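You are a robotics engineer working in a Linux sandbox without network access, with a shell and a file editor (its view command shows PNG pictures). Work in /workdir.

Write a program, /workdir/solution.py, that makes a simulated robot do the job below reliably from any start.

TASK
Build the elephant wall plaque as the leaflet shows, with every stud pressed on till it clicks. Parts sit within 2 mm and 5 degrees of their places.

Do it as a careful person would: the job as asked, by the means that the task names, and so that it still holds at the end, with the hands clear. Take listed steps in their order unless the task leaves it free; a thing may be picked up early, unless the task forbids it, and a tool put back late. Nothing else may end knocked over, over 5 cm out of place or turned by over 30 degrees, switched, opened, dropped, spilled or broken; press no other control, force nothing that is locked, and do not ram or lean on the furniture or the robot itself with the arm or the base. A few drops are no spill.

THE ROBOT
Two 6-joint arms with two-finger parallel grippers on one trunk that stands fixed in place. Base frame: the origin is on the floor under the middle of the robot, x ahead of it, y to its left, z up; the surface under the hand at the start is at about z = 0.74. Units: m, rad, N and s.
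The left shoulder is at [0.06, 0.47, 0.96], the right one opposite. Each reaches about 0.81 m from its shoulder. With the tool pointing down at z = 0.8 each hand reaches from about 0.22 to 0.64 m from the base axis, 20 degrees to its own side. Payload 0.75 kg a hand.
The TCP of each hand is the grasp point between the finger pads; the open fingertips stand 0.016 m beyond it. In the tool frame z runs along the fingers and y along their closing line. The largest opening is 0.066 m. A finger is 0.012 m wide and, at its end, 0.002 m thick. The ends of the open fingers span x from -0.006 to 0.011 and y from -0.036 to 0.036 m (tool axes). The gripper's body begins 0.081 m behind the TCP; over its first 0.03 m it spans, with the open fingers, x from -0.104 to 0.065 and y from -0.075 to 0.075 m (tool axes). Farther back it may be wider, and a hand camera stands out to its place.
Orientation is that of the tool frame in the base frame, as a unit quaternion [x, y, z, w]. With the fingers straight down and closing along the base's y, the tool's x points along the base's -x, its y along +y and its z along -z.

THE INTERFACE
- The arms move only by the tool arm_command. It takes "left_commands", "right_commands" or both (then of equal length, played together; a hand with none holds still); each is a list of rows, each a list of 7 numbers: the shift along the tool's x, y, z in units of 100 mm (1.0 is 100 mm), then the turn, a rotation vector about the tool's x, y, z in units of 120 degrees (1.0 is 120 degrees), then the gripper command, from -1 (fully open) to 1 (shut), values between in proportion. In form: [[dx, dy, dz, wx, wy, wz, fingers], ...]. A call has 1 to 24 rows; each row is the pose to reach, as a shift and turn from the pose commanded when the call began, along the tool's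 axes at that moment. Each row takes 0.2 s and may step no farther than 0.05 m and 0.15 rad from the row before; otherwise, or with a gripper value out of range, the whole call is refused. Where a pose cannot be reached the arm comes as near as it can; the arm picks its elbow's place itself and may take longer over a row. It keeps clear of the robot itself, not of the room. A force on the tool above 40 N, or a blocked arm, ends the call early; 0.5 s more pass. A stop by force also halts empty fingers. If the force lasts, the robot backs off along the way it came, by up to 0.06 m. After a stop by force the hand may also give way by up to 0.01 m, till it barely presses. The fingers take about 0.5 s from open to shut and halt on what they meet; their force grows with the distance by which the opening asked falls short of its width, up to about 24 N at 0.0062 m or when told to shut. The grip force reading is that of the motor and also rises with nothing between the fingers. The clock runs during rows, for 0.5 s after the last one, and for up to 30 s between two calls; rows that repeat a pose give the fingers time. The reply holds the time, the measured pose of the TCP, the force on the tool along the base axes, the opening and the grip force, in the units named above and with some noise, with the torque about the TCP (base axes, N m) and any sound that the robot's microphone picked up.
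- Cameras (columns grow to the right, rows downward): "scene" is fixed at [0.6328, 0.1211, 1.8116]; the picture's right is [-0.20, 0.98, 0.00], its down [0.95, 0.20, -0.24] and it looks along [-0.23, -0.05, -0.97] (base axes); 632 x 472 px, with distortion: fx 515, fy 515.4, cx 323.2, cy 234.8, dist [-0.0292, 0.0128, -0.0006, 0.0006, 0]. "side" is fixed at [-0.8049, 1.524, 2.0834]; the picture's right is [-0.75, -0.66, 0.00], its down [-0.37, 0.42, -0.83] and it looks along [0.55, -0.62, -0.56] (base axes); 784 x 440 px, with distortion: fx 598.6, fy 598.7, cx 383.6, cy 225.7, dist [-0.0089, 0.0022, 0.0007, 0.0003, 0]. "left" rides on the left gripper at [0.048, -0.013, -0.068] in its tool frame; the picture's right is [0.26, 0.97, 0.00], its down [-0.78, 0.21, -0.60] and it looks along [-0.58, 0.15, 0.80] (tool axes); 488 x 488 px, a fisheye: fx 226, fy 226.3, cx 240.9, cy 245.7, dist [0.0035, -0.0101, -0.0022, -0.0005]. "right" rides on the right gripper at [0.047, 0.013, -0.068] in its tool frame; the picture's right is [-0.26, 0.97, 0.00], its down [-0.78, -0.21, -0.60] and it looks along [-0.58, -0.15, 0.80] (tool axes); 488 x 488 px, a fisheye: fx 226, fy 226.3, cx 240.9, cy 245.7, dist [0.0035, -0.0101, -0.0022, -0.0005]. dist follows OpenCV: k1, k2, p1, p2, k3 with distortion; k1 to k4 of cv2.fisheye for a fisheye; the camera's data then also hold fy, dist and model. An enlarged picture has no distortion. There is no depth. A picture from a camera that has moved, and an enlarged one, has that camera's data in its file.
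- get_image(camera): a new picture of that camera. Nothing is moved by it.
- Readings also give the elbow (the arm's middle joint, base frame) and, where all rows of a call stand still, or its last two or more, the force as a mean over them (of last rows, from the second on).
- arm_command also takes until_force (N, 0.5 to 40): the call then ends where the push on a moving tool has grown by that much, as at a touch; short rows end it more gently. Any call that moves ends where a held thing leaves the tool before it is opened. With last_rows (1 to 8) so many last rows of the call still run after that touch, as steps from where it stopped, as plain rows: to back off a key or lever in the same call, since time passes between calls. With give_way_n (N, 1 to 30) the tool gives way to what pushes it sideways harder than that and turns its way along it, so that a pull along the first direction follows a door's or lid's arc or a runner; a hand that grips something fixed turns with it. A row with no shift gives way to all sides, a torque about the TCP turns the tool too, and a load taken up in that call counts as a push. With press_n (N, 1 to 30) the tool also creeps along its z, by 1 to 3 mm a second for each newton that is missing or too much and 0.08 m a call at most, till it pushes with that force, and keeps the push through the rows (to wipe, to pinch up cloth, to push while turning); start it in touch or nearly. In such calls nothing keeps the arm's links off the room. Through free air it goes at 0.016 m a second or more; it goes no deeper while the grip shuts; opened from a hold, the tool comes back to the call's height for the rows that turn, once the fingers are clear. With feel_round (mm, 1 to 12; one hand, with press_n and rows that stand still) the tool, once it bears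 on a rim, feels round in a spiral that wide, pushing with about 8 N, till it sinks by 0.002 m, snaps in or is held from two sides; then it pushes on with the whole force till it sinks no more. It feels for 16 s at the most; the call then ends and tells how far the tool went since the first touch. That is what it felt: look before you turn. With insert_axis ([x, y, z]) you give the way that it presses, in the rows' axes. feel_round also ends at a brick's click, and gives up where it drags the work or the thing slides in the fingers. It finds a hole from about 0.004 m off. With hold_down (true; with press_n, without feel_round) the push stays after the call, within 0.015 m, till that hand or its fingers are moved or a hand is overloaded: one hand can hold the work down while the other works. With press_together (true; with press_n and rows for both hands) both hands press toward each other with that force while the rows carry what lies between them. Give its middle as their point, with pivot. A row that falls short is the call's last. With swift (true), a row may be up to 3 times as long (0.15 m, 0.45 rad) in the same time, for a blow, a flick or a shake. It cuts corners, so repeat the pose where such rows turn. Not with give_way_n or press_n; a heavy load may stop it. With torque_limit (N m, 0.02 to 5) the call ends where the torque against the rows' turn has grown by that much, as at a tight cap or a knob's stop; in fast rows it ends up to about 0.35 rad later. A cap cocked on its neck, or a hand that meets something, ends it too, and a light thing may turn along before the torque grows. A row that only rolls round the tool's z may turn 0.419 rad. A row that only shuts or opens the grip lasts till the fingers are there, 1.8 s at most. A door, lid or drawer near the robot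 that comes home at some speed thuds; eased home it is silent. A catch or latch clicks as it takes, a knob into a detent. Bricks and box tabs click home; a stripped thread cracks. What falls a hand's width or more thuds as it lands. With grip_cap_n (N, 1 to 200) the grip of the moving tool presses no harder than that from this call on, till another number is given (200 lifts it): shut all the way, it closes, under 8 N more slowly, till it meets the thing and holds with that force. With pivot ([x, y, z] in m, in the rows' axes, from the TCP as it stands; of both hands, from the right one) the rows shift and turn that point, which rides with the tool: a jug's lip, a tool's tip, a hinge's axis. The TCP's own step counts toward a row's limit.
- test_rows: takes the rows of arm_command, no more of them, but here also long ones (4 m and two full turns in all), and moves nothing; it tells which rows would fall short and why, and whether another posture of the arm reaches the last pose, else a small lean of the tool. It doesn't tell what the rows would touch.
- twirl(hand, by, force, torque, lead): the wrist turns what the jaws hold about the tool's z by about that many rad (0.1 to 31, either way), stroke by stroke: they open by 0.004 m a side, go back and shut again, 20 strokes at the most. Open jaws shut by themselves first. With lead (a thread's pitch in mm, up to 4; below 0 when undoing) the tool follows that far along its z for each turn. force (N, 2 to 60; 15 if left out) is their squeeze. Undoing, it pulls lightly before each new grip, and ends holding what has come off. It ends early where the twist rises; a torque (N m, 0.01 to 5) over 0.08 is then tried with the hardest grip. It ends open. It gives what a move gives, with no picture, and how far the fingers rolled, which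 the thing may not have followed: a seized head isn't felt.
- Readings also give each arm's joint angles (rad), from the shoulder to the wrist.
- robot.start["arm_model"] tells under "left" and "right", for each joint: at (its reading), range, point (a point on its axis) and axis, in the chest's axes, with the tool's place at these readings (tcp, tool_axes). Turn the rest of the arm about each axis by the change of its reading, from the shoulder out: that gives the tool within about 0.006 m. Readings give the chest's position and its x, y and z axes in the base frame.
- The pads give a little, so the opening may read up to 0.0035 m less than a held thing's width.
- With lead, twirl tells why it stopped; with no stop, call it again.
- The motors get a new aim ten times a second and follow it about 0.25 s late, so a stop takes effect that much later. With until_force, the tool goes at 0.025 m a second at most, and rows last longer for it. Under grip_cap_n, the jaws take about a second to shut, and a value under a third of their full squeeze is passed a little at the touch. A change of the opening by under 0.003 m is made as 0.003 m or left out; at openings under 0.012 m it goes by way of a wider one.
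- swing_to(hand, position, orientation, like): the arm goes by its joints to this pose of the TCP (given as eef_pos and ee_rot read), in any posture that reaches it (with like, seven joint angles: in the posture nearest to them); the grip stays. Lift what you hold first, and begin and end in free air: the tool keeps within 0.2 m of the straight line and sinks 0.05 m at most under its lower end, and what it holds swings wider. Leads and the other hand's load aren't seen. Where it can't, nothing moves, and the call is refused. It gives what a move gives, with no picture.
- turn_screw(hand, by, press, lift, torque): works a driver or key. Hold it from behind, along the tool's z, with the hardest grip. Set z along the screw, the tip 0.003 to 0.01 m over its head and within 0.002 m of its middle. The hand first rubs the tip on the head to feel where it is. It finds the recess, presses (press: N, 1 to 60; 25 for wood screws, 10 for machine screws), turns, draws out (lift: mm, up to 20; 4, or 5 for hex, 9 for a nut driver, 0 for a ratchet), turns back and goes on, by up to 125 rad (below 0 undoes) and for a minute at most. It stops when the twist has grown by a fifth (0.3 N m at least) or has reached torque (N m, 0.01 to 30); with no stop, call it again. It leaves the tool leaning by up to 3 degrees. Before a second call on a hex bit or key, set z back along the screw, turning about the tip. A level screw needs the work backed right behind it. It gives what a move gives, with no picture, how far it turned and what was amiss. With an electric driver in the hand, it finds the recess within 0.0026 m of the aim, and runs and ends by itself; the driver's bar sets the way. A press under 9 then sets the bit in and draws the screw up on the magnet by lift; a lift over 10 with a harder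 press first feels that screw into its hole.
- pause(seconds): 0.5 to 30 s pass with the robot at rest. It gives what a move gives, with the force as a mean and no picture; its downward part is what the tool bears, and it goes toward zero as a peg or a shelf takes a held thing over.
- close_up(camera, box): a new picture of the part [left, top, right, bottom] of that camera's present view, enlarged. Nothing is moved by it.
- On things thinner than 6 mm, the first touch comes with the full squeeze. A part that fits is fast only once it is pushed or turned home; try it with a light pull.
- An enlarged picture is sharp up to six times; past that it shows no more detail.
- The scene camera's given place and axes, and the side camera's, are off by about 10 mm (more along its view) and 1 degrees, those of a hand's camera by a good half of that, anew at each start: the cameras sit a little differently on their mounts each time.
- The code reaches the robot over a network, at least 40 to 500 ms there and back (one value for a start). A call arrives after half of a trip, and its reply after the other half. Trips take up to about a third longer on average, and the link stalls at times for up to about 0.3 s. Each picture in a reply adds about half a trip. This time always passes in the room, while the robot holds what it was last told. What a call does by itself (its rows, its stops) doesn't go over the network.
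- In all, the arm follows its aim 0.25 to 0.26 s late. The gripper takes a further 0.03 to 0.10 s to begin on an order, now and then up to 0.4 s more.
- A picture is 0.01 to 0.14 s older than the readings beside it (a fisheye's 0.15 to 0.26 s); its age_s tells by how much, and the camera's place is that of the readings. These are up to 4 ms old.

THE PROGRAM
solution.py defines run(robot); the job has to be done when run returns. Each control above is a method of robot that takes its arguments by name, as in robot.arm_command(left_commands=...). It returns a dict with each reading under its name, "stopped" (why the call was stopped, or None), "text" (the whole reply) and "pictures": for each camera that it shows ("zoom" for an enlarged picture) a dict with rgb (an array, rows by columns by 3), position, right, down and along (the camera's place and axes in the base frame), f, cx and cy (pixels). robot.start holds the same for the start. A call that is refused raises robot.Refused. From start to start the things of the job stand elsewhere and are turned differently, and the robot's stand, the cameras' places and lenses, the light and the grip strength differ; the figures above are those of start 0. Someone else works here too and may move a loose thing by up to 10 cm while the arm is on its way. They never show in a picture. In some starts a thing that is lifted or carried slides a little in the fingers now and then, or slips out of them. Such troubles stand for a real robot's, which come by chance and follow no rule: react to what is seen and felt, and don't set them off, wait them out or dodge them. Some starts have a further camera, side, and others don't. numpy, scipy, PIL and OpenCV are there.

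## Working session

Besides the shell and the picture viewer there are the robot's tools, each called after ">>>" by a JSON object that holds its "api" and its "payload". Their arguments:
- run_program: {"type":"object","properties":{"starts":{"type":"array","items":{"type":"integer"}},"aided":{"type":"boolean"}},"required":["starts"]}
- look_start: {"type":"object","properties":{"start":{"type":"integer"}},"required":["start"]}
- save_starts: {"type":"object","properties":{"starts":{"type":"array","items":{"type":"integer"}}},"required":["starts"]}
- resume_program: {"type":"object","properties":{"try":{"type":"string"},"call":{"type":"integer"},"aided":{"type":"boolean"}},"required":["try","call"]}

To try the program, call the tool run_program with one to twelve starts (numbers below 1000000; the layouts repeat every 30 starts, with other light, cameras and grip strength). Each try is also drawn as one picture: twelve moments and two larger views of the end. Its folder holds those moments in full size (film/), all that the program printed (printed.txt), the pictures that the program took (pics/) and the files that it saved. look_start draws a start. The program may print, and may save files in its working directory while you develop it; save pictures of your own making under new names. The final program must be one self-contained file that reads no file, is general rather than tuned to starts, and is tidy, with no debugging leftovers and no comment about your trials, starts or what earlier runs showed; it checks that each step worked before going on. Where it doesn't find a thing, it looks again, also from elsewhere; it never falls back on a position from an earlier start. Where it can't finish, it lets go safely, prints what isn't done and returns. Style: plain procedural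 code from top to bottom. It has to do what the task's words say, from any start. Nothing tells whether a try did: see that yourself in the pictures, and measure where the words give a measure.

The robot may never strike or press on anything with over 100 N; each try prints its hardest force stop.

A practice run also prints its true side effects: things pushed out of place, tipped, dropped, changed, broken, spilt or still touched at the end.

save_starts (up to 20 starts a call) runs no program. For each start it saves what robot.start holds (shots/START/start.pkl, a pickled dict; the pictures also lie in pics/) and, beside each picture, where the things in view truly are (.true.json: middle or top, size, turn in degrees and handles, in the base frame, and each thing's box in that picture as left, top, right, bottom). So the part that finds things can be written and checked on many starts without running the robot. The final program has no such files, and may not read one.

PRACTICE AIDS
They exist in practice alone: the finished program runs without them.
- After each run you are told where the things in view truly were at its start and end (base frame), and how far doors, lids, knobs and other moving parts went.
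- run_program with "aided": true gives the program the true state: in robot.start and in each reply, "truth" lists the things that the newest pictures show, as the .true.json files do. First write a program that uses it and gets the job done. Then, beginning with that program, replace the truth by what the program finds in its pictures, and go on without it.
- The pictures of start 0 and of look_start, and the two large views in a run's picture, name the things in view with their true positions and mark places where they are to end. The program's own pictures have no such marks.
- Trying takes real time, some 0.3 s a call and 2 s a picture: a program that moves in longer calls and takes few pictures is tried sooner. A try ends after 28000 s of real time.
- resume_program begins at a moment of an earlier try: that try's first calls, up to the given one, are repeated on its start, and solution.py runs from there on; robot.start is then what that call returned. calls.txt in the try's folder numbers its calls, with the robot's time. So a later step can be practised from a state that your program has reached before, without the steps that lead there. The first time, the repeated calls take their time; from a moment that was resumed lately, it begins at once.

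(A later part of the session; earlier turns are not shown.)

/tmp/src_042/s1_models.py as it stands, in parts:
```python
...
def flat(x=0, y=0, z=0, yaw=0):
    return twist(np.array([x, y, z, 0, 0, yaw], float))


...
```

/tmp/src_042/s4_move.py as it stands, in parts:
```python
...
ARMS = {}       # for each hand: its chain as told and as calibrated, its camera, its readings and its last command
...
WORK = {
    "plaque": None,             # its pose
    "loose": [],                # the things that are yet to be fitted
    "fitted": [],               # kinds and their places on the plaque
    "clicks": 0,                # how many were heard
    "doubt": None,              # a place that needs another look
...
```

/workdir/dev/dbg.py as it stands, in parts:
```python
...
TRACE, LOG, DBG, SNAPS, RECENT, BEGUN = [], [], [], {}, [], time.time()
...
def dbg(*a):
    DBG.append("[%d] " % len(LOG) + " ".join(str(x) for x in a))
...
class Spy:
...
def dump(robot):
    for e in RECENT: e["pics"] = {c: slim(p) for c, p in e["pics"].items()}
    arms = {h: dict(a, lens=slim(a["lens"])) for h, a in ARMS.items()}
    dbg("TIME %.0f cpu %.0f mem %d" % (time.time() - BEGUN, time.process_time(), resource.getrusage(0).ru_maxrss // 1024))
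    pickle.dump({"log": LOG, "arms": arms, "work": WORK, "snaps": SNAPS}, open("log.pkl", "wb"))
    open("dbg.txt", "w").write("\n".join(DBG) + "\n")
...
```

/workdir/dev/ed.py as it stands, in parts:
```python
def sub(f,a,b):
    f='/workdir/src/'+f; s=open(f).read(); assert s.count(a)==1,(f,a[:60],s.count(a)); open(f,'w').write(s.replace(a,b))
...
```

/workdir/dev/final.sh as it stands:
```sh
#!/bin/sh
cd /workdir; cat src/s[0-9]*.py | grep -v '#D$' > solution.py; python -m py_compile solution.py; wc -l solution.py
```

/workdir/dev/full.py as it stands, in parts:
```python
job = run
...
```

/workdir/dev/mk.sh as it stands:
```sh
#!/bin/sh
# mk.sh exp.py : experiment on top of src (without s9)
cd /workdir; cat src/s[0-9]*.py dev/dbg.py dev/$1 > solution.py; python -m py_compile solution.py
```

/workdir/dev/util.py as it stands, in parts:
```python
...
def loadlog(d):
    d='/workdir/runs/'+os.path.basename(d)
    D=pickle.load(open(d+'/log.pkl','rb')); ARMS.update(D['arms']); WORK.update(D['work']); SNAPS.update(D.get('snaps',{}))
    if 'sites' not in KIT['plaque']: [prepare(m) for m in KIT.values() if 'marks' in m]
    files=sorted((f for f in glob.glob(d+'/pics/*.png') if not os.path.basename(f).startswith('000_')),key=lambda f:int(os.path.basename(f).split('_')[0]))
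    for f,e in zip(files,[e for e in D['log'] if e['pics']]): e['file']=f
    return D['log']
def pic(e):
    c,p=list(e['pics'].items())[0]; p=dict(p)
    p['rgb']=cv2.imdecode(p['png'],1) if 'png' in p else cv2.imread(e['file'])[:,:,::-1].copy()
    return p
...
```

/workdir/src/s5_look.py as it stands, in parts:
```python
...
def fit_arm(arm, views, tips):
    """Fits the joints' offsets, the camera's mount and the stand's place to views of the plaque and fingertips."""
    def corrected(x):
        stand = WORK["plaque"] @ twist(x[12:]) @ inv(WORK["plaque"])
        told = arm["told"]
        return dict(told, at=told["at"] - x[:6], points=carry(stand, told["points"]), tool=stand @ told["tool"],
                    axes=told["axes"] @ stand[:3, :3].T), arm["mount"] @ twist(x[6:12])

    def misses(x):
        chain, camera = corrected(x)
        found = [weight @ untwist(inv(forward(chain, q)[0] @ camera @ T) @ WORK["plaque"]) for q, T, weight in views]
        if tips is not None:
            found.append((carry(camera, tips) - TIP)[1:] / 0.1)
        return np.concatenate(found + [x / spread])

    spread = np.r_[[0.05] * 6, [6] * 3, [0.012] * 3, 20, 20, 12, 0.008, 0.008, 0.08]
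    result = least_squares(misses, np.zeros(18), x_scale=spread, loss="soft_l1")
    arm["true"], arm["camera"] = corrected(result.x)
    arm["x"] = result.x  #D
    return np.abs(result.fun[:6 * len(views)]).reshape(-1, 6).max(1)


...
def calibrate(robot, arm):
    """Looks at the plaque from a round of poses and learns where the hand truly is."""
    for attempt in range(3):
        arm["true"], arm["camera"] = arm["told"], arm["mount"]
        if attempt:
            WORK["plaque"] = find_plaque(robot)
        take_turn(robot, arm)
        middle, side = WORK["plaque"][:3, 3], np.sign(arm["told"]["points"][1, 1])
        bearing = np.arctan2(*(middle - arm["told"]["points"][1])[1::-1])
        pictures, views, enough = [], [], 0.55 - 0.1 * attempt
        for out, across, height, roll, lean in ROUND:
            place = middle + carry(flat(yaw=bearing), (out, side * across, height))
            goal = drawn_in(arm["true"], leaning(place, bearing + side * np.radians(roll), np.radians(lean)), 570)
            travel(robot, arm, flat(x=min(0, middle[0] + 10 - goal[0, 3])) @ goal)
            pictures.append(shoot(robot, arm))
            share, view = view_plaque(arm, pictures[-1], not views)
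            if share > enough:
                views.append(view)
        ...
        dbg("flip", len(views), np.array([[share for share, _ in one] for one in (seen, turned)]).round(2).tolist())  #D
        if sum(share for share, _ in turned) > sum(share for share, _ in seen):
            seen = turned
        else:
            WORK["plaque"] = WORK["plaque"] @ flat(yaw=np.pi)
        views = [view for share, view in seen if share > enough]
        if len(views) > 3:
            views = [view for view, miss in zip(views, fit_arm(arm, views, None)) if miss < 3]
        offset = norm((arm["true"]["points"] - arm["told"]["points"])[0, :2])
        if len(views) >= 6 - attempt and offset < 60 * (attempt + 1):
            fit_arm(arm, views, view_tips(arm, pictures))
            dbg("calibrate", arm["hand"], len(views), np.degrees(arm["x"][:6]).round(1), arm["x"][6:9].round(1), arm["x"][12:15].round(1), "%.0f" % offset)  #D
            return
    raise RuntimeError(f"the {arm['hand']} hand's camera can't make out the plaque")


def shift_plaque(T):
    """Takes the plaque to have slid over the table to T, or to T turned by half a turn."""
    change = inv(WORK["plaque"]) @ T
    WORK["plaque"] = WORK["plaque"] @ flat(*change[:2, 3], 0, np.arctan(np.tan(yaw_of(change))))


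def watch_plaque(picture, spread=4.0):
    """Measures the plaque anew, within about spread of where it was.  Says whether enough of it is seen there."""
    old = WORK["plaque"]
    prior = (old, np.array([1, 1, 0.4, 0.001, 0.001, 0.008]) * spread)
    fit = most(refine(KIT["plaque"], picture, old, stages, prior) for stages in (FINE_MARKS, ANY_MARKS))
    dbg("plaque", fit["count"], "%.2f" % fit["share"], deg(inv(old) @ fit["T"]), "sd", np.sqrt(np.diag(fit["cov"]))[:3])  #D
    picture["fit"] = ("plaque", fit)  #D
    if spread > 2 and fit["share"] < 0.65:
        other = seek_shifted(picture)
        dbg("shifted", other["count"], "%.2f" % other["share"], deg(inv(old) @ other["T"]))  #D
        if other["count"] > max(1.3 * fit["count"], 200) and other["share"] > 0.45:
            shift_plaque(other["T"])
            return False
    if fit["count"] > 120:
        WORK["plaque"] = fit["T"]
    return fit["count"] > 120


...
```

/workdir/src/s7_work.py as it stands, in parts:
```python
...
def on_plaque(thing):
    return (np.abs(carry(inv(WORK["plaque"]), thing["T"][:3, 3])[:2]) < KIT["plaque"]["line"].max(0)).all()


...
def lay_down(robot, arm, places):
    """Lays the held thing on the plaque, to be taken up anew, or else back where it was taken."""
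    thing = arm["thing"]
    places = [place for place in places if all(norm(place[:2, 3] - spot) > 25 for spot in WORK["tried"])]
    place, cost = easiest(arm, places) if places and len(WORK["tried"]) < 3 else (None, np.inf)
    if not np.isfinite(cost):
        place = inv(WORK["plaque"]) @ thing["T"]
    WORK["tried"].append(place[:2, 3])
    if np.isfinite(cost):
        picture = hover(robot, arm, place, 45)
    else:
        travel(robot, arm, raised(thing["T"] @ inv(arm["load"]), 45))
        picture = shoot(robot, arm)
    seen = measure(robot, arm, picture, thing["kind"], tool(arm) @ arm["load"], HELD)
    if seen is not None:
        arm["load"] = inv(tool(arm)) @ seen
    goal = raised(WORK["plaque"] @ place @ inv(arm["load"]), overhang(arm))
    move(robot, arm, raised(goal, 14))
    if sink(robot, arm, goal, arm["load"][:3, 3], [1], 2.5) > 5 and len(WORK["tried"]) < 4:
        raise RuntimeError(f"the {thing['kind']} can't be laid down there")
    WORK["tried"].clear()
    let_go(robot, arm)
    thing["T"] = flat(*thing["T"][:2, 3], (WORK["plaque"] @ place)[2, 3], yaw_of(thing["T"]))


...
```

```bash
cd /workdir/dev; cat > e_.py <<'EOF'
from ed import *
sub('s5_look.py','''        offset = norm((arm["true"]["points"] - arm["told"]["points"])[0, :2])
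        if len(views) >= 6 - attempt and offset < 60 * (attempt + 1):''','''        if len(views) >= 6 - attempt and arm["offset"] < 40 * (attempt + 1):''')
sub('s5_look.py',''', "%.0f" % offset)  #D''',''')  #D''')
sub('s5_look.py','''    arm["true"], arm["camera"] = corrected(result.x)
''','''    arm["true"], arm["camera"] = corrected(result.x)
    arm["offset"] = norm(result.x[12:14])
''')
sub('s7_work.py','len(WORK["tried"]) < 3 else','len(WORK["tried"]) != 3 else')
EOF
python e_.py; cat > /tmp/t8.py <<'EOF'
import sys; sys.path.insert(0,'/workdir/dev')
import util
from util import *
for run in sys.argv[1:]:
    L=loadlog(run)
    for hand in ('left','right'):
        es=[e for e in L if hand in e['pics'] and e['plaque'] is not None][:8]
        it=iter(es); old=ARMS[hand].get('x'); arm=ARMS[hand]; arm['width']=66.
        util.travel=util.take_turn=lambda *a,**k:None
        util.shoot=lambda r,a:pic(next(it))
        def no(r): raise RuntimeError('again')
        util.find_plaque=no
        WORK['plaque']=es[0]['plaque']; DBG.clear()
        try: calibrate(None,arm)
        except RuntimeError as e: print('FAIL',e)
        sh=eval(DBG[0].split(' ',3)[3]); sh=np.array(sh); sh=sh[sh.sum(1).argmax()]
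        print(run[-7:],hand,DBG[0].split()[2],'min share %.2f'%sh.min(),'offset %.0f'%arm['offset'],'diff',np.degrees(np.abs(arm['x']-old)[:6]).max().round(2))
EOF
cd ..; (python /tmp/t8.py 040_start26 $(cd runs; ls -d 038_*) > /tmp/o1.txt &  python /tmp/t8.py $(cd runs; ls -d 042_*) > /tmp/o2.txt; wait); cat /tmp/o1.txt /tmp/o2.txt | paste - - | cut -c1-150
```

```text
start26 left 8 min share 0.72 offset 9 diff 0.04	start26 right 8 min share 0.67 offset 2 diff 3.85
FAIL again	tart100 left 2 min share 0.00 offset 33 diff 1.23
tart100 right 8 min share 0.74 offset 23 diff 0.03	tart101 left 8 min share 0.77 offset 5 diff 0.0
tart101 right 8 min share 0.77 offset 6 diff 0.0	tart102 left 8 min share 0.74 offset 14 diff 0.0
tart102 right 8 min share 0.74 offset 8 diff 0.0	tart103 left 8 min share 0.74 offset 15 diff 0.03
tart103 right 7 min share 0.55 offset 24 diff 0.15	tart105 left 8 min share 0.71 offset 16 diff 0.0
tart105 right 8 min share 0.65 offset 6 diff 0.0	tart106 left 8 min share 0.75 offset 11 diff 0.04
tart106 right 8 min share 0.76 offset 13 diff 0.01	tart107 left 8 min share 0.76 offset 14 diff 0.03
tart107 right 8 min share 0.64 offset 6 diff 0.01	tart108 left 8 min share 0.69 offset 9 diff 0.0
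tart108 right 7 min share 0.52 offset 13 diff 0.0	start93 left 8 min share 0.71 offset 10 diff 0.03
start93 right 8 min share 0.75 offset 4 diff 0.02	start95 left 8 min share 0.78 offset 11 diff 0.02
start95 right 7 min share 0.54 offset 13 diff 0.08	start97 left 8 min share 0.74 offset 18 diff 0.03
start97 right 8 min share 0.56 offset 17 diff 0.01	start99 left 8 min share 0.75 offset 12 diff 0.0
FAIL again	start99 right 8 min share 0.71 offset 77 diff 1.28
start50 left 8 min share 0.72 offset 14 diff 0.0	start50 right 6 min share 0.47 offset 12 diff 0.15
start51 left 8 min share 0.72 offset 3 diff 0.0	start51 right 7 min share 0.00 offset 8 diff 0.0
start52 left 8 min share 0.74 offset 12 diff 0.0	start52 right 8 min share 0.71 offset 15 diff 0.0
start53 left 8 min share 0.72 offset 12 diff 0.02	start53 right 7 min share 0.41 offset 22 diff 0.12
start54 left 8 min share 0.71 offset 10 diff 0.0	start54 right 8 min share 0.75 offset 13 diff 0.0
start55 left 8 min share 0.76 offset 22 diff 0.0	start55 right 8 min share 0.75 offset 11 diff 0.0
start56 left 8 min share 0.64 offset 19 diff 0.0	start56 right 8 min share 0.61 offset 16 diff 0.0
start57 left 8 min share 0.69 offset 10 diff 0.03	start57 right 8 min share 0.72 offset 6 diff 0.04
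start58 left 8 min share 0.77 offset 7 diff 0.03	start58 right 8 min share 0.74 offset 6 diff 0.04
start59 left 8 min share 0.72 offset 11 diff 0.03	start59 right 8 min share 0.69 offset 4 diff 0.02
start62 left 8 min share 0.76 offset 15 diff 0.03	start62 right 8 min share 0.75 offset 18 diff 0.03
start64 left 8 min share 0.76 offset 13 diff 0.0	start64 right 7 min share 0.48 offset 15 diff 0.05
```

```bash
cd /workdir/dev; cat > e_.py <<'EOF'
from ed import *
sub('s5_look.py','0.55 - 0.1 * attempt','0.5 - 0.1 * attempt')
EOF
python e_.py; cat > x_.py <<'EOF'
_advance, _rng, _done = advance, np.random.default_rng(3), set()
def advance(robot, kind, place, pins):
    n = len(WORK["fitted"])
    if n in (0, 2, 5, 8, 11, 15, 18) and n not in _done and not any(on_plaque(t) for t in WORK["loose"]):
        _done.add(n); a = _rng.integers(4) * np.pi / 2 + _rng.normal() * 0.08; d = _rng.uniform(15, 70)
        WORK["slides"] += [np.zeros(2)] * 4 * (n > 0)
        if n: WORK["plaque"] = WORK["plaque"] @ flat(d * np.cos(a), d * np.sin(a)); dbg("INJECT", n, "%.0f %.0f" % (d * np.cos(a), d * np.sin(a)))
    return _advance(robot, kind, place, pins)
def run(robot):
    robot = Spy(robot)
    try:
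        job(robot)
    except BaseException as e:
        import traceback; print(traceback.format_exc()[-400:])
    finally:
        dump(robot)
EOF
cd ..; grep -n "job" src/s9_run.py; sh dev/mk.sh x_.py; rm -rf runs/038_* runs/039_*
```

```text
3:# ---------------------------------------------------------------- the job
```

>>> {"api": "run_program", "payload": {"starts": [51,99,100,53]}}

```text
start 51: the program ran to its end; ended at 0 s after 0 calls; force stops 0; side effects: none; picture: runs/043_start51/film.png
truly, at the start (base frame, m): elephant plaque middle [0.45, -0.003, 0.765], turned -92.0 degrees; elephant body middle [0.284, 0.322, 0.75], turned -85.0 degrees; elephant trunk middle [0.378, 0.393, 0.75], turned -85.0 degrees; red howdah middle [0.49, -0.248, 0.75], turned -89.0 degrees; elephant head middle [0.389, 0.269, 0.75], turned -85.0 degrees; saddle cloth middle [0.574, 0.389, 0.745], turned -160.0 degrees; elephant ear middle [0.606, 0.308, 0.745], turned 111.0 degrees; elephant leg middle [0.294, -0.236, 0.75], turned -89.0 degrees; elephant leg middle [0.296, -0.292, 0.75], turned -89.0 degrees; elephant leg middle [0.297, -0.347, 0.75], turned -89.0 degrees; elephant leg middle [0.298, -0.403, 0.75], turned -89.0 degrees; mirror stud middle [0.426, -0.205, 0.75], turned -112.0 degrees; mirror stud middle [0.384, -0.234, 0.75], turned -44.0 degrees; mirror stud middle [0.42, -0.322, 0.75], turned -89.0 degrees; mirror stud middle [0.421, -0.366, 0.75], turned -89.0 degrees; mirror stud middle [0.422, -0.408, 0.75], turned -89.0 degrees
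truly, at the end (base frame, m): elephant plaque middle [0.45, -0.003, 0.765], turned -92.0 degrees; elephant body middle [0.284, 0.322, 0.75], turned -85.0 degrees; elephant trunk middle [0.378, 0.393, 0.75], turned -85.0 degrees; red howdah middle [0.49, -0.248, 0.75], turned -89.0 degrees; elephant head middle [0.389, 0.269, 0.75], turned -85.0 degrees; saddle cloth middle [0.574, 0.389, 0.745], turned -160.0 degrees; elephant ear middle [0.606, 0.308, 0.745], turned 111.0 degrees; elephant leg middle [0.294, -0.236, 0.75], turned -89.0 degrees; elephant leg middle [0.296, -0.292, 0.75], turned -89.0 degrees; elephant leg middle [0.297, -0.347, 0.75], turned -89.0 degrees; elephant leg middle [0.298, -0.403, 0.75], turned -89.0 degrees; mirror stud middle [0.426, -0.205, 0.75], turned -112.0 degrees; mirror stud middle [0.384, -0.234, 0.75], turned -44.0 degrees; mirror stud middle [0.42, -0.322, 0.75], turned -89.0 degrees; mirror stud middle [0.421, -0.366, 0.75], turned -89.0 degrees; mirror stud middle [0.422, -0.408, 0.75], turned -89.0 degrees
Traceback (most recent call last):
  File "solution.py", line 2005, in run
    job(robot)
    ^^^
NameError: name 'job' is not defined

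start 99: the program ran to its end; ended at 0 s after 0 calls; force stops 0; side effects: none; picture: runs/043_start99/film.png
truly, at the start (base frame, m): elephant plaque middle [0.36, 0.166, 0.765], turned -177.0 degrees; elephant body middle [0.222, 0.518, 0.75], turned -95.0 degrees; elephant trunk middle [0.327, 0.57, 0.75], turned -95.0 degrees; red howdah middle [0.425, -0.08, 0.75], turned -84.0 degrees; elephant head middle [0.315, 0.447, 0.75], turned -95.0 degrees; saddle cloth middle [0.585, 0.493, 0.745], turned -34.0 degrees; elephant ear middle [0.45, 0.338, 0.745], turned -99.0 degrees; elephant leg middle [0.229, -0.084, 0.75], turned -84.0 degrees; elephant leg middle [0.235, -0.14, 0.75], turned -84.0 degrees; elephant leg middle [0.242, -0.195, 0.75], turned -84.0 degrees; elephant leg middle [0.248, -0.251, 0.75], turned -84.0 degrees; mirror stud middle [0.328, -0.14, 0.75], turned -160.0 degrees; mirror stud middle [0.357, -0.116, 0.75], turned -84.0 degrees; mirror stud middle [0.362, -0.159, 0.75], turned -84.0 degrees; mirror stud middle [0.367, -0.203, 0.75], turned -84.0 degrees; mirror stud middle [0.371, -0.245, 0.75], turned -84.0 degrees
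truly, at the end (base frame, m): elephant plaque middle [0.36, 0.166, 0.765], turned -177.0 degrees; elephant body middle [0.222, 0.518, 0.75], turned -95.0 degrees; elephant trunk middle [0.327, 0.57, 0.75], turned -95.0 degrees; red howdah middle [0.425, -0.08, 0.75], turned -84.0 degrees; elephant head middle [0.315, 0.447, 0.75], turned -95.0 degrees; saddle cloth middle [0.585, 0.493, 0.745], turned -34.0 degrees; elephant ear middle [0.45, 0.338, 0.745], turned -99.0 degrees; elephant leg middle [0.229, -0.084, 0.75], turned -84.0 degrees; elephant leg middle [0.235, -0.14, 0.75], turned -84.0 degrees; elephant leg middle [0.242, -0.195, 0.75], turned -84.0 degrees; elephant leg middle [0.248, -0.251, 0.75], turned -84.0 degrees; mirror stud middle [0.328, -0.14, 0.75], turned -160.0 degrees; mirror stud middle [0.357, -0.116, 0.75], turned -84.0 degrees; mirror stud middle [0.362, -0.159, 0.75], turned -84.0 degrees; mirror stud middle [0.367, -0.203, 0.75], turned -84.0 degrees; mirror stud middle [0.371, -0.245, 0.75], turned -84.0 degrees
Traceback (most recent call last):
  File "solution.py", line 2005, in run
    job(robot)
    ^^^
NameError: name 'job' is not defined

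start 100: the program ran to its end; ended at 0 s after 0 calls; force stops 0; side effects: none; picture: runs/043_start100/film.png
truly, at the start (base frame, m): elephant plaque middle [0.442, 0.006, 0.765], turned -98.0 degrees; elephant body middle [0.329, 0.339, 0.75], turned -91.0 degrees; elephant trunk middle [0.43, 0.399, 0.75], turned -91.0 degrees; red howdah middle [0.535, -0.243, 0.75], turned -86.0 degrees; elephant head middle [0.427, 0.275, 0.75], turned -91.0 degrees; saddle cloth middle [0.514, 0.29, 0.75], turned 90.0 degrees; elephant ear middle [0.659, 0.349, 0.745], turned -111.0 degrees; elephant leg middle [0.339, -0.239, 0.75], turned -86.0 degrees; elephant leg middle [0.343, -0.295, 0.75], turned -86.0 degrees; elephant leg middle [0.347, -0.351, 0.75], turned -86.0 degrees; elephant leg middle [0.351, -0.407, 0.75], turned -86.0 degrees; mirror stud middle [0.532, -0.302, 0.75], turned 29.0 degrees; mirror stud middle [0.465, -0.276, 0.75], turned -86.0 degrees; mirror stud middle [0.405, -0.261, 0.75], turned -166.0 degrees; mirror stud middle [0.472, -0.364, 0.75], turned -86.0 degrees; mirror stud middle [0.475, -0.405, 0.75], turned -86.0 degrees
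truly, at the end (base frame, m): elephant plaque middle [0.442, 0.006, 0.765], turned -98.0 degrees; elephant body middle [0.329, 0.339, 0.75], turned -91.0 degrees; elephant trunk middle [0.43, 0.399, 0.75], turned -91.0 degrees; red howdah middle [0.535, -0.243, 0.75], turned -86.0 degrees; elephant head middle [0.427, 0.275, 0.75], turned -91.0 degrees; saddle cloth middle [0.514, 0.29, 0.75], turned 90.0 degrees; elephant ear middle [0.659, 0.349, 0.745], turned -111.0 degrees; elephant leg middle [0.339, -0.239, 0.75], turned -86.0 degrees; elephant leg middle [0.343, -0.295, 0.75], turned -86.0 degrees; elephant leg middle [0.347, -0.351, 0.75], turned -86.0 degrees; elephant leg middle [0.351, -0.407, 0.75], turned -86.0 degrees; mirror stud middle [0.532, -0.302, 0.75], turned 29.0 degrees; mirror stud middle [0.465, -0.276, 0.75], turned -86.0 degrees; mirror stud middle [0.405, -0.261, 0.75], turned -166.0 degrees; mirror stud middle [0.472, -0.364, 0.75], turned -86.0 degrees; mirror stud middle [0.475, -0.405, 0.75], turned -86.0 degrees
Traceback (most recent call last):
  File "solution.py", line 2005, in run
    job(robot)
    ^^^
NameError: name 'job' is not defined

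start 53: the program ran to its end; ended at 0 s after 0 calls; force stops 0; side effects: none; picture: runs/043_start53/film.png
truly, at the start (base frame, m): elephant plaque middle [0.416, 0.177, 0.765], turned 2.0 degrees; elephant body middle [0.345, 0.44, 0.75], turned -90.0 degrees; elephant trunk middle [0.445, 0.502, 0.75], turned -90.0 degrees; red howdah middle [0.524, -0.122, 0.75], turned 150.0 degrees; elephant head middle [0.445, 0.378, 0.75], turned -90.0 degrees; saddle cloth middle [0.675, 0.437, 0.745], turned -87.0 degrees; elephant ear middle [0.513, 0.351, 0.75], turned -179.0 degrees; elephant leg middle [0.342, -0.13, 0.75], turned -85.0 degrees; elephant leg middle [0.347, -0.186, 0.75], turned -85.0 degrees; elephant leg middle [0.352, -0.241, 0.75], turned -85.0 degrees; elephant leg middle [0.357, -0.297, 0.75], turned -85.0 degrees; mirror stud middle [0.465, -0.12, 0.75], turned -85.0 degrees; mirror stud middle [0.411, -0.169, 0.75], turned -56.0 degrees; mirror stud middle [0.523, -0.213, 0.75], turned 60.0 degrees; mirror stud middle [0.477, -0.252, 0.75], turned -85.0 degrees; mirror stud middle [0.481, -0.294, 0.75], turned -85.0 degrees
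truly, at the end (base frame, m): elephant plaque middle [0.416, 0.177, 0.765], turned 2.0 degrees; elephant body middle [0.345, 0.44, 0.75], turned -90.0 degrees; elephant trunk middle [0.445, 0.502, 0.75], turned -90.0 degrees; red howdah middle [0.524, -0.122, 0.75], turned 150.0 degrees; elephant head middle [0.445, 0.378, 0.75], turned -90.0 degrees; saddle cloth middle [0.675, 0.437, 0.745], turned -87.0 degrees; elephant ear middle [0.513, 0.351, 0.75], turned -179.0 degrees; elephant leg middle [0.342, -0.13, 0.75], turned -85.0 degrees; elephant leg middle [0.347, -0.186, 0.75], turned -85.0 degrees; elephant leg middle [0.352, -0.241, 0.75], turned -85.0 degrees; elephant leg middle [0.357, -0.297, 0.75], turned -85.0 degrees; mirror stud middle [0.465, -0.12, 0.75], turned -85.0 degrees; mirror stud middle [0.411, -0.169, 0.75], turned -56.0 degrees; mirror stud middle [0.523, -0.213, 0.75], turned 60.0 degrees; mirror stud middle [0.477, -0.252, 0.75], turned -85.0 degrees; mirror stud middle [0.481, -0.294, 0.75], turned -85.0 degrees
Traceback (most recent call last):
  File "solution.py", line 2005, in run
    job(robot)
    ^^^
NameError: name 'job' is not defined
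```

```bash
cd /workdir; sed -i '1i job = run' dev/x_.py; sh dev/mk.sh x_.py; rm -rf runs/043_*
```

```text
(no output)
```

>>> {"api": "run_program", "payload": {"starts": [51,99,100,53]}}

```text
start 51: the program ran to its end; ended at 1855 s after 1341 calls; force stops 0; side effects: none; picture: runs/044_start51/film.png
truly, at the start (base frame, m): elephant plaque middle [0.45, -0.003, 0.765], turned -92.0 degrees; elephant body middle [0.284, 0.322, 0.75], turned -85.0 degrees; elephant trunk middle [0.378, 0.393, 0.75], turned -85.0 degrees; red howdah middle [0.49, -0.248, 0.75], turned -89.0 degrees; elephant head middle [0.389, 0.269, 0.75], turned -85.0 degrees; saddle cloth middle [0.574, 0.389, 0.745], turned -160.0 degrees; elephant ear middle [0.606, 0.308, 0.745], turned 111.0 degrees; elephant leg middle [0.294, -0.236, 0.75], turned -89.0 degrees; elephant leg middle [0.296, -0.292, 0.75], turned -89.0 degrees; elephant leg middle [0.297, -0.347, 0.75], turned -89.0 degrees; elephant leg middle [0.298, -0.403, 0.75], turned -89.0 degrees; mirror stud middle [0.426, -0.205, 0.75], turned -112.0 degrees; mirror stud middle [0.384, -0.234, 0.75], turned -44.0 degrees; mirror stud middle [0.42, -0.322, 0.75], turned -89.0 degrees; mirror stud middle [0.421, -0.366, 0.75], turned -89.0 degrees; mirror stud middle [0.422, -0.408, 0.75], turned -89.0 degrees
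truly, at the end (base frame, m): elephant plaque middle [0.444, -0.009, 0.765], turned -92.0 degrees; elephant body middle [0.449, -0.047, 0.758], turned -92.0 degrees; elephant trunk middle [0.474, 0.088, 0.758], turned -92.0 degrees; red howdah middle [0.508, -0.05, 0.758], turned -92.0 degrees; elephant head middle [0.463, 0.045, 0.768], turned -92.0 degrees; saddle cloth middle [0.457, -0.048, 0.768], turned -92.0 degrees; elephant ear middle [0.459, 0.023, 0.778], turned -92.0 degrees; elephant leg middle [0.395, -0.063, 0.758], turned -90.0 degrees; elephant leg middle [0.398, 0.022, 0.758], turned -101.0 degrees; elephant leg middle [0.397, -0.103, 0.758], turned -82.0 degrees; elephant leg middle [0.397, -0.019, 0.758], turned -94.0 degrees; mirror stud middle [0.45, -0.029, 0.779], turned -177.0 degrees; mirror stud middle [0.469, 0.028, 0.789], turned -119.0 degrees; mirror stud middle [0.449, -0.067, 0.779], turned -168.0 degrees; mirror stud middle [0.507, -0.05, 0.769], turned -99.0 degrees; mirror stud middle [0.462, 0.104, 0.769], turned -32.0 degrees
Trying again: the body isn't where it was.
Trying again: the yellow stud sits too badly in the fingers.
Trying again: the mirror stud sits too badly in the fingers.
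Trying again: the mirror stud can't be laid down there.
The plaque is built.

start 99: the program ran to its end; ended at 1754 s after 1371 calls; force stops 0; side effects: none; picture: runs/044_start99/film.png
truly, at the start (base frame, m): elephant plaque middle [0.36, 0.166, 0.765], turned -177.0 degrees; elephant body middle [0.222, 0.518, 0.75], turned -95.0 degrees; elephant trunk middle [0.327, 0.57, 0.75], turned -95.0 degrees; red howdah middle [0.425, -0.08, 0.75], turned -84.0 degrees; elephant head middle [0.315, 0.447, 0.75], turned -95.0 degrees; saddle cloth middle [0.585, 0.493, 0.745], turned -34.0 degrees; elephant ear middle [0.45, 0.338, 0.745], turned -99.0 degrees; elephant leg middle [0.229, -0.084, 0.75], turned -84.0 degrees; elephant leg middle [0.235, -0.14, 0.75], turned -84.0 degrees; elephant leg middle [0.242, -0.195, 0.75], turned -84.0 degrees; elephant leg middle [0.248, -0.251, 0.75], turned -84.0 degrees; mirror stud middle [0.328, -0.14, 0.75], turned -160.0 degrees; mirror stud middle [0.357, -0.116, 0.75], turned -84.0 degrees; mirror stud middle [0.362, -0.159, 0.75], turned -84.0 degrees; mirror stud middle [0.367, -0.203, 0.75], turned -84.0 degrees; mirror stud middle [0.371, -0.245, 0.75], turned -84.0 degrees
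truly, at the end (base frame, m): elephant plaque middle [0.359, 0.165, 0.765], turned -177.0 degrees; elephant body middle [0.322, 0.157, 0.758], turned -177.0 degrees; elephant trunk middle [0.458, 0.145, 0.758], turned -176.0 degrees; red howdah middle [0.324, 0.099, 0.758], turned -176.0 degrees; elephant head middle [0.415, 0.151, 0.768], turned -176.0 degrees; saddle cloth middle [0.321, 0.15, 0.768], turned -177.0 degrees; elephant ear middle [0.393, 0.153, 0.778], turned -177.0 degrees; elephant leg middle [0.386, 0.214, 0.758], turned 174.0 degrees; elephant leg middle [0.345, 0.212, 0.758], turned -178.0 degrees; elephant leg middle [0.262, 0.205, 0.758], turned -167.0 degrees; elephant leg middle [0.301, 0.209, 0.758], turned -175.0 degrees; mirror stud middle [0.399, 0.143, 0.789], turned -62.0 degrees; mirror stud middle [0.474, 0.158, 0.769], turned 41.0 degrees; mirror stud middle [0.302, 0.156, 0.779], turned -30.0 degrees; mirror stud middle [0.324, 0.099, 0.769], turned -102.0 degrees; mirror stud middle [0.34, 0.158, 0.779], turned 94.0 degrees
Trying again: the leg isn't where it was.
Trying again: the head isn't where it was.
The plaque is built.

start 100: the program ran to its end; ended at 1582 s after 1233 calls; force stops 0; side effects: none; picture: runs/044_start100/film.png
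truly, at the start (base frame, m): elephant plaque middle [0.442, 0.006, 0.765], turned -98.0 degrees; elephant body middle [0.329, 0.339, 0.75], turned -91.0 degrees; elephant trunk middle [0.43, 0.399, 0.75], turned -91.0 degrees; red howdah middle [0.535, -0.243, 0.75], turned -86.0 degrees; elephant head middle [0.427, 0.275, 0.75], turned -91.0 degrees; saddle cloth middle [0.514, 0.29, 0.75], turned 90.0 degrees; elephant ear middle [0.659, 0.349, 0.745], turned -111.0 degrees; elephant leg middle [0.339, -0.239, 0.75], turned -86.0 degrees; elephant leg middle [0.343, -0.295, 0.75], turned -86.0 degrees; elephant leg middle [0.347, -0.351, 0.75], turned -86.0 degrees; elephant leg middle [0.351, -0.407, 0.75], turned -86.0 degrees; mirror stud middle [0.532, -0.302, 0.75], turned 29.0 degrees; mirror stud middle [0.465, -0.276, 0.75], turned -86.0 degrees; mirror stud middle [0.405, -0.261, 0.75], turned -166.0 degrees; mirror stud middle [0.472, -0.364, 0.75], turned -86.0 degrees; mirror stud middle [0.475, -0.405, 0.75], turned -86.0 degrees
truly, at the end (base frame, m): elephant plaque middle [0.44, 0.005, 0.765], turned -98.0 degrees; elephant body middle [0.441, -0.033, 0.758], turned -98.0 degrees; elephant trunk middle [0.479, 0.098, 0.758], turned -98.0 degrees; red howdah middle [0.498, -0.042, 0.758], turned -98.0 degrees; elephant head middle [0.464, 0.057, 0.768], turned -98.0 degrees; saddle cloth middle [0.448, -0.035, 0.768], turned -98.0 degrees; elephant ear middle [0.458, 0.036, 0.778], turned -98.0 degrees; elephant leg middle [0.385, -0.043, 0.758], turned -95.0 degrees; elephant leg middle [0.397, 0.041, 0.758], turned -106.0 degrees; elephant leg middle [0.382, -0.083, 0.758], turned -88.0 degrees; elephant leg middle [0.391, 0.0, 0.758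], turned -100.0 degrees; mirror stud middle [0.469, 0.04, 0.789], turned 108.0 degrees; mirror stud middle [0.438, -0.053, 0.779], turned -155.0 degrees; mirror stud middle [0.443, -0.015, 0.779], turned 129.0 degrees; mirror stud middle [0.498, -0.042, 0.769], turned -154.0 degrees; mirror stud middle [0.469, 0.116, 0.769], turned -63.0 degrees
The plaque is built.

start 53: the program ran to its end; ended at 2419 s after 1398 calls; force stops 0; side effects: none; picture: runs/044_start53/film.png
truly, at the start (base frame, m): elephant plaque middle [0.416, 0.177, 0.765], turned 2.0 degrees; elephant body middle [0.345, 0.44, 0.75], turned -90.0 degrees; elephant trunk middle [0.445, 0.502, 0.75], turned -90.0 degrees; red howdah middle [0.524, -0.122, 0.75], turned 150.0 degrees; elephant head middle [0.445, 0.378, 0.75], turned -90.0 degrees; saddle cloth middle [0.675, 0.437, 0.745], turned -87.0 degrees; elephant ear middle [0.513, 0.351, 0.75], turned -179.0 degrees; elephant leg middle [0.342, -0.13, 0.75], turned -85.0 degrees; elephant leg middle [0.347, -0.186, 0.75], turned -85.0 degrees; elephant leg middle [0.352, -0.241, 0.75], turned -85.0 degrees; elephant leg middle [0.357, -0.297, 0.75], turned -85.0 degrees; mirror stud middle [0.465, -0.12, 0.75], turned -85.0 degrees; mirror stud middle [0.411, -0.169, 0.75], turned -56.0 degrees; mirror stud middle [0.523, -0.213, 0.75], turned 60.0 degrees; mirror stud middle [0.477, -0.252, 0.75], turned -85.0 degrees; mirror stud middle [0.481, -0.294, 0.75], turned -85.0 degrees
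truly, at the end (base frame, m): elephant plaque middle [0.413, 0.178, 0.765], turned 3.0 degrees; elephant body middle [0.451, 0.186, 0.758], turned 3.0 degrees; elephant trunk middle [0.314, 0.2, 0.758], turned 3.0 degrees; red howdah middle [0.449, 0.244, 0.758], turned 3.0 degrees; elephant head middle [0.358, 0.192, 0.768], turned 3.0 degrees; saddle cloth middle [0.451, 0.193, 0.768], turned 2.0 degrees; elephant ear middle [0.38, 0.19, 0.778], turned 2.0 degrees; elephant leg middle [0.427, 0.131, 0.758], turned 1.0 degrees; elephant leg middle [0.386, 0.13, 0.758], turned -6.0 degrees; elephant leg middle [0.47, 0.133, 0.758], turned 5.0 degrees; elephant leg middle [0.51, 0.137, 0.758], turned 12.0 degrees; mirror stud middle [0.432, 0.185, 0.779], turned 13.0 degrees; mirror stud middle [0.374, 0.2, 0.789], turned -161.0 degrees; mirror stud middle [0.47, 0.187, 0.779], turned 97.0 degrees; mirror stud middle [0.449, 0.244, 0.769], turned -18.0 degrees; mirror stud middle [0.298, 0.187, 0.769], turned 34.0 degrees
Trying again: a tray's rim is in the way beside the yellow stud.
The plaque is built.
```

```bash
cd /workdir; for d in runs/044_*; do echo "== $d snaps $(grep -c 'HEARD.*snap' $d/dbg.txt) wide $(grep -c '\] shifted' $d/dbg.txt) $(tail -1 $d/dbg.txt)"; grep -E "agree|calibrate|flip" $d/dbg.txt | cut -c1-90; awk '/INJECT/{print; n=1; next} n&&/\] (plaque|shifted|seek plaque)/{print "    " substr($0,1,62); n++; if(n>5)n=0}' $d/dbg.txt | awk '/INJECT/{printf "\n%s:", $0; next}{ if($2=="seek") printf " seek %s", $4; else printf " %s %s/%s", substr($2,1,2), $3, $4}'; echo; done
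```

```text
== runs/044_start100 snaps 10 wide 17 [1233] TIME 1061 cpu 93 mem 309
[22] flip 8 [[0.79, 0.85, 0.77, 0.77, 0.9, 0.69, 0.79, 0.75], [0.7, 0.74, 0.66, 0.71, 0.72
[22] calibrate left 8 [-0.1  0.3 -0.9  0.6 -3.1  0.6] [-6.3  7.5  0.1] [-25.6 -23.3 -18.2]
[65] flip 8 [[0.82, 0.82, 0.79, 0.83, 0.93, 0.85, 0.85, 0.71], [0.68, 0.72, 0.66, 0.74, 0.
[65] calibrate right 8 [ 1.  -0.2 -0.1 -0.1  0.3 -0.8] [ 2.3 -1.4  8.3] [-22.1  -0.2 -19.4
[69] agree [ 0.46 -0.08  0.19]

[193] INJECT 2 20 -1: pl 609/0.68 pl 550/0.63 pl 619/0.68 pl 576/0.69 pl 480/0.61
[297] INJECT 5 4 23: pl 135/0.13 sh 503/0.49 seek [696, pl 695/0.73 pl 623/0.61
[537] INJECT 8 1 21: pl 646/0.63 sh 647/0.63 pl 675/0.66 pl 656/0.63 pl 689/0.66
[690] INJECT 11 1 39: pl 109/0.12 sh 568/0.60 seek [536, pl 628/0.66 pl 605/0.68
[903] INJECT 15 3 56: pl 60/0.18 sh 256/0.76 seek [655, pl 654/0.69 pl 233/0.69
[1100] INJECT 18 2 -51: pl 197/0.20 sh 557/0.70 seek [530, pl 627/0.66 pl 636/0.64
== runs/044_start51 snaps 10 wide 19 [1341] TIME 1301 cpu 99 mem 308
[22] flip 8 [[0.9, 0.75, 0.79, 0.8, 0.94, 0.72, 0.8, 0.73], [0.77, 0.63, 0.7, 0.73, 0.77, 
[22] calibrate left 8 [ 0.1 -0.   0.1  2.1 -0.3  1.2] [  3.3  -0.1 -10.8] [ -2.6   0.9 -11
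[65] flip 8 [[0.82, 0.83, 0.83, 0.82, 0.96, 0.86, 0.81, 0.76], [0.67, 0.71, 0.71, 0.73, 0.
[65] calibrate right 8 [-0.6  0.2  0.1  1.5  0.2  0.6] [-1.5 -3.5  1.7] [ 5.3 -5.7 -9.5]
[70] agree [-0.06 -0.08  0.22]

[230] INJECT 2 20 -1: pl 628/0.68 pl 607/0.66 pl 666/0.70 pl 601/0.69 pl 498/0.62
[338] INJECT 5 4 23: pl 141/0.14 sh 496/0.49 seek [685, pl 685/0.72 pl 631/0.62
[525] INJECT 8 1 21: pl 199/0.20 sh 663/0.65 seek [593, pl 592/0.63 sh 592/0.63
[701] INJECT 11 1 39: pl 118/0.13 sh 579/0.61 seek [550, pl 637/0.67 pl 634/0.70
[960] INJECT 15 3 56: pl 68/0.19 sh 246/0.53 seek [450, pl 493/0.96 pl 263/0.71
[1193] INJECT 18 2 -51: pl 188/0.20 sh 541/0.74 seek [544, pl 641/0.68 pl 641/0.68
== runs/044_start53 snaps 10 wide 21 [1398] TIME 1404 cpu 103 mem 312
[22] flip 8 [[0.85, 0.82, 0.79, 0.73, 0.86, 0.76, 0.7, 0.79], [0.72, 0.71, 0.68, 0.59, 0.7
[22] calibrate left 8 [ 1.4  0.1  0.  -3.2  2.3  1.6] [1.  6.1 9.4] [ -2.2 -11.2   5.1]
[62] flip 7 [[0.85, 0.78, 0.94, 0.79, 0.81, 0.67, 0.92, 0.0], [0.75, 0.65, 0.76, 0.72, 0.7
[62] calibrate right 7 [-0.6  0.   0.2  4.8 -1.8 -2.3] [ 5.4 -4.7  2.7] [ -8.5 -21.5   7.9
[67] agree [ 0.38  0.19 -0.27]

[199] INJECT 2 20 -1: pl 238/0.46 sh 368/0.67 seek [561, pl 669/0.66 pl 387/0.74
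[394] INJECT 5 4 23: pl 115/0.21 sh 203/0.31 seek [375, pl 379/0.40 sh 379/0.40
[552] INJECT 8 1 21: pl 161/0.16 sh 667/0.65 seek [738, pl 738/0.78 pl 671/0.66
[706] INJECT 11 1 39: pl 105/0.20 sh 433/0.71 seek [858, pl 859/0.85 pl 447/0.88
[1018] INJECT 15 3 56: pl 121/0.22 sh 434/0.63 seek [845, pl 845/0.84 pl 489/0.86
[1248] INJECT 18 2 -51: pl 101/0.19 sh 460/1.00 seek [838, pl 838/0.83 pl 479/0.89
== runs/044_start99 snaps 10 wide 14 [1371] TIME 1143 cpu 94 mem 308
[22] flip 8 [[0.86, 0.86, 0.77, 0.78, 0.93, 0.81, 0.75, 0.8], [0.71, 0.72, 0.66, 0.65, 0.7
[22] calibrate left 8 [ 1.2  0.2 -0.3 -3.1 -0.8  0.5] [-1.2  3.7 -9.2] [10.3  6.2 -8.3]
[65] flip 8 [[0.75, 0.79, 0.92, 0.78, 0.88, 0.72, 0.85, 0.7], [0.65, 0.71, 0.77, 0.67, 0.7
[65] calibrate right 8 [ 0.2  0.5 -0.7  0.9  0.1  0.6] [ -1.5  -2.8 -11.7] [ 3.9  8.2 -3.9
[70] agree [ 0.36  0.32 -0.  ]

[215] INJECT 2 20 -1: pl 681/0.70 pl 692/0.69 pl 687/0.69 pl 709/0.70 pl 266/0.51
[423] INJECT 5 4 23: pl 139/0.27 sh 198/0.40 pl 119/0.12 sh 476/0.48 seek [823,
[599] INJECT 8 1 21: pl 132/0.20 sh 434/0.77 seek [772, pl 772/0.82 pl 541/0.83
[773] INJECT 11 1 39: pl 85/0.18 sh 413/1.00 seek [700, pl 700/0.70 pl 413/0.86
[1019] INJECT 15 3 56: pl 153/0.15 sh 686/0.73 seek [777, pl 777/0.82 pl 655/0.65
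[1209] INJECT 18 2 -51: pl 123/0.26 sh 401/0.51 seek [513, pl 574/0.58 sh 513/0.52
```

```bash
cd /workdir/dev; cat > e_.py <<'EOF'
from ed import *
sub('s5_look.py','''        if other["count"] > max(1.3 * fit["count"], 200) and other["share"] > 0.45:
            shift_plaque(other["T"])
            return False
''','''        if other["count"] > 1.3 * fit["count"]:
            if other["count"] > 200 and other["share"] > 0.45:
                shift_plaque(other["T"])
            return False
''')
EOF
python e_.py; cd ..; grep -n "TROUBLE the mirror" -B9 -A8 runs/044_start51/dbg.txt | cut -c1-200; grep -n "def elbow_room" -A22 src/s6_plan.py; grep -n "^BULK" -A4 src/*.py; grep -n "def reach_costs" -A28 src/s6_plan.py
```

```text
407-[986] plaque 253 0.67 [-0.2  0.2  0.2  0.   0.  -0. ] sd [0.18 0.2  0.12]
408-[987] measure mirror stud outline 79 0.82 [-0.  -0.3 -0.   0.7  0.3  0. ] lines 92 0.87 [-0.  -0.   0.2 -0.1 -0.   0. ]
409-[987] lined up [ 0.2  0.3 12.8 -0.  -0.1 -0.2]
410-[1000] TIME 873 cpu 83 mem 308
411-[1000] sink s547 11.6/0.4/3 8.8/1.3/2 8.9/1.2/2 8.2/1.2/2 7.3/0.6/3 7.4/0.5/3 4.2/0.6/5 4.2/0.7/4 4.2/0.8/3 4.1/1.0/4 4.1/1.0/4 3.9/1.3/3 3.1/2.1/5 2.7/2.7/6
412-[1002] plaque 240 0.65 [-0.   0.3  0.1  0.  -0.   0. ] sd [0.22 0.27 0.13]
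413-[1003] measure mirror stud outline 42 0.44 [ 0.3 -2.1 -0.6 14.   4.  -0. ] lines 87 0.89 [ 0.2 -1.6 -0.3 15.8  3.9  0. ]
414-[1003] STUCK [3.54] [ 0.7 -3.2  3.2 15.1  3.5  0.2]
415-[1003] overhang 0.2
416:[1003] TROUBLE the mirror stud sits too badly in the fingers
417-[1008] plaque 187 0.60 [ 0.2 -1.6  0.   0.   0.1 -0.1] sd [0.25 0.33 0.43]
418-[1008] shifted 214 0.40 [ 37.5 -93.7  28.2  10.8  -1.3   9.5]
419-[1009] measure mirror stud outline 66 0.69 [-0.2  0.5 -0.3  1.6 -0.1  0. ] lines 74 0.76 [-0.6  2.6  0.2 -0.4  0.8 -0. ]
420-[1014] sink s578 12.8/0.2/2 5.3/2.7/5 5.4/2.6/6 5.5/2.4/8 5.4/2.3/14
421:[1014] TROUBLE the mirror stud can't be laid down there
422-[1021] measure mirror stud outline 50 0.52 [ 0.3 -0.4 -0.6  1.8 -0.7  0. ] lines 77 0.79 [ 0.4  0.  -0.5  0.9 -1.4 -0. ]
423-[1026] sink s478 13.6/1.7/2 7.0/0.6/5 4.7/1.0/4 0.8/0.2/5 0.6/0.8/8
424-[1030] PLAN mirror stud right 4.0 -25.0 final at [ 0. -7.] 90
425-[1033] measure mirror stud outline 84 0.88 [-0.6 -1.  -1.  -0.1  0.   0. ] lines 148 0.99 [-0.4 -0.9 -0.2 -0.1 -0.   0. ]
426-[1036] measure mirror stud outline 85 0.89 [-0.3 -0.2 -0.3 -0.1 -0.   0. ] lines 150 0.99 [-0.2 -0.1  0.2 -0.  -0.   0. ]
427-[1040] sink s357 17.0/1.1/4 12.6/1.0/4 5.7/0.8/3 1.3/0.7/4 -0.9/0.5/3
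428-[1041] picked mirror stud left -0.9 width 15.2/16.1
429-[1044] measure mirror stud outline 86 0.90 [-1.4 -0.1  1.6 -0.3 -1.3  0. ] lines 148 0.97 [-1.4 -0.1  1.9 -0.2 -1.  -0. ]
58:def elbow_room(poses, widths, points):
59-    """For each pose of the tool, how far a finger could move outward before the hand touched one of the points."""
60-    points, back = points[norm(points - poses[:, :3, 3].mean(0), axis=1) < 190], inv(poses).astype(np.float32)
61-    x, y, z = np.moveaxis(back[:, :3, :3] @ points.T.astype(np.float32) + back[:, :3, 3:], 1, 0)
62-    up, half = float(TIP[2]) - z, widths[:, None].astype(np.float32) / 2
63-    beside = (up > -0.8) & (x > -8.5 - 0.15 * up) & (x < 11 + 0.32 * up) & (np.abs(y) > half - 1)
64-    room = np.where(beside, np.abs(y) - half - 1.5 - 0.4 * up, 30)
65-    by_body = (z < -74) & (x > -110) & (x < 70) & (np.abs(y) < 80)
66-    by_camera = (z < -52) & (x > 15) & (x < 80) & (np.abs(y) < 50)
67-    return np.where(by_body | by_camera, -1, room).min(1, initial=30)
68-
69-
70-def reach_costs(arm, poses, weight, margin=1):
71-    """How hard each pose is for an arm: far out, near a joint's limit or the robot's stand, or past the work."""
72-    out = poses[:, :3, :3] @ WRIST + poses[:, :3, 3] - arm["true"]["points"][1]
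73-    length = np.maximum(norm(out, axis=1), norm(out + [0, 0, 55 * margin], axis=1))
74-    forearm, _, bend = wrist_bends(arm["true"], poses)
75-    x, y, _ = np.einsum("nji,nj->in", poses[:, :3, :3], forearm)
76-    roll = np.abs(np.arctan2(y, -x))
77-    shoulder = upper_arm(out) + arm["true"]["at"][1] - arm["told"]["at"][1]
78-    hull, bulk = (np.einsum("nij,mj->nmi", poses[:, :3, :3], points) + poses[:, None, :3, 3] for points in (HULL, BULK))
79-    q = posture(arm["true"], drawn_in(arm["true"], leaning(poses[:, :3, 3].mean(0))))
80-    told = carry(forward(arm["told"], q)[0] @ inv(forward(arm["true"], q)[0]), hull)
src/s6_plan.py:6:BULK = lifted(box(-104, -45, 65, 45), -81)      # the corners of the gripper's body, in the tool frame
src/s6_plan.py-7-HULL = np.array([(x, side * y, z) for x, y, z in ((-3, 42, 8), (-90, 8, -113), (28, 28, -91)) for side in (1, -1)])
src/s6_plan.py-8-STAND = np.array([200, 880])                    # the robot keeps the hull ahead of this x or above this z
src/s6_plan.py-9-
src/s6_plan.py-10-
70:def reach_costs(arm, poses, weight, margin=1):
71-    """How hard each pose is for an arm: far out, near a joint's limit or the robot's stand, or past the work."""
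72-    out = poses[:, :3, :3] @ WRIST + poses[:, :3, 3] - arm["true"]["points"][1]
73-    length = np.maximum(norm(out, axis=1), norm(out + [0, 0, 55 * margin], axis=1))
74-    forearm, _, bend = wrist_bends(arm["true"], poses)
75-    x, y, _ = np.einsum("nji,nj->in", poses[:, :3, :3], forearm)
76-    roll = np.abs(np.arctan2(y, -x))
77-    shoulder = upper_arm(out) + arm["true"]["at"][1] - arm["told"]["at"][1]
78-    hull, bulk = (np.einsum("nij,mj->nmi", poses[:, :3, :3], points) + poses[:, None, :3, 3] for points in (HULL, BULK))
79-    q = posture(arm["true"], drawn_in(arm["true"], leaning(poses[:, :3, 3].mean(0))))
80-    told = carry(forward(arm["told"], q)[0] @ inv(forward(arm["true"], q)[0]), hull)
81-    clear = (np.minimum(hull, told)[..., ::2] - STAND).max(2).min(1)
82-    far = np.maximum(carry(WORK["plaque"], lifted(KIT["plaque"]["line"]))[:, 0].max() - 25, poses[:, 0, 3] + 10)
83-    past = (bulk[..., 0] - 0.3 * (bulk[..., 2] - WORK["plaque"][2, 3])).max(1) - far
84-    cost = (weight * (np.maximum(length - 490, 0) / 46) ** 2 + (np.maximum(past, 0) / 15) ** 2
85-            + (np.maximum(28 - clear, 0) / 6) ** 2 + np.maximum(roll - 2.5, 0) * 3)
86-    within_reach = ((length < STRETCH + 5 * (1 - margin)) & (roll < 2.98 - 0.18 * margin) & (bend > BEND + 0.1 * margin)
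87-                    & (shoulder < arm["told"]["range"][1, 1] - 0.02 * margin) & (clear > -8)
88-                    & (bulk[..., 2].min(1) > WORK["plaque"][2, 3]))
89-    return np.where(within_reach, cost, np.inf)
90-
91-
92-def grasp_costs(arm, kind, T, points, weight):
93-    """The cost of each grasp of a thing that lies at T."""
94-    poses, widths, _ = grasps(kind)
95-    costs = reach_costs(arm, T @ poses, weight)
96-    near = np.isfinite(costs)
97-    if near.any():
98-        room = elbow_room(T @ poses[near], widths[near], points)
```

```bash
cd /workdir; sh dev/final.sh; python -m pyflakes solution.py 2>&1 | head; awk 'length>120' solution.py | wc -l; grep -n "dbg\|TRACE\|DBG\|snapshot\|open(\|pickle\|truth" solution.py; cp solution.py /tmp/final_045.py; rm -rf /tmp/src_045; cp -r src /tmp/src_045; rm -rf runs/040_* runs/041_* runs/044_*
```

```text
1913 solution.py
python3.13: No module named pyflakes
0
```

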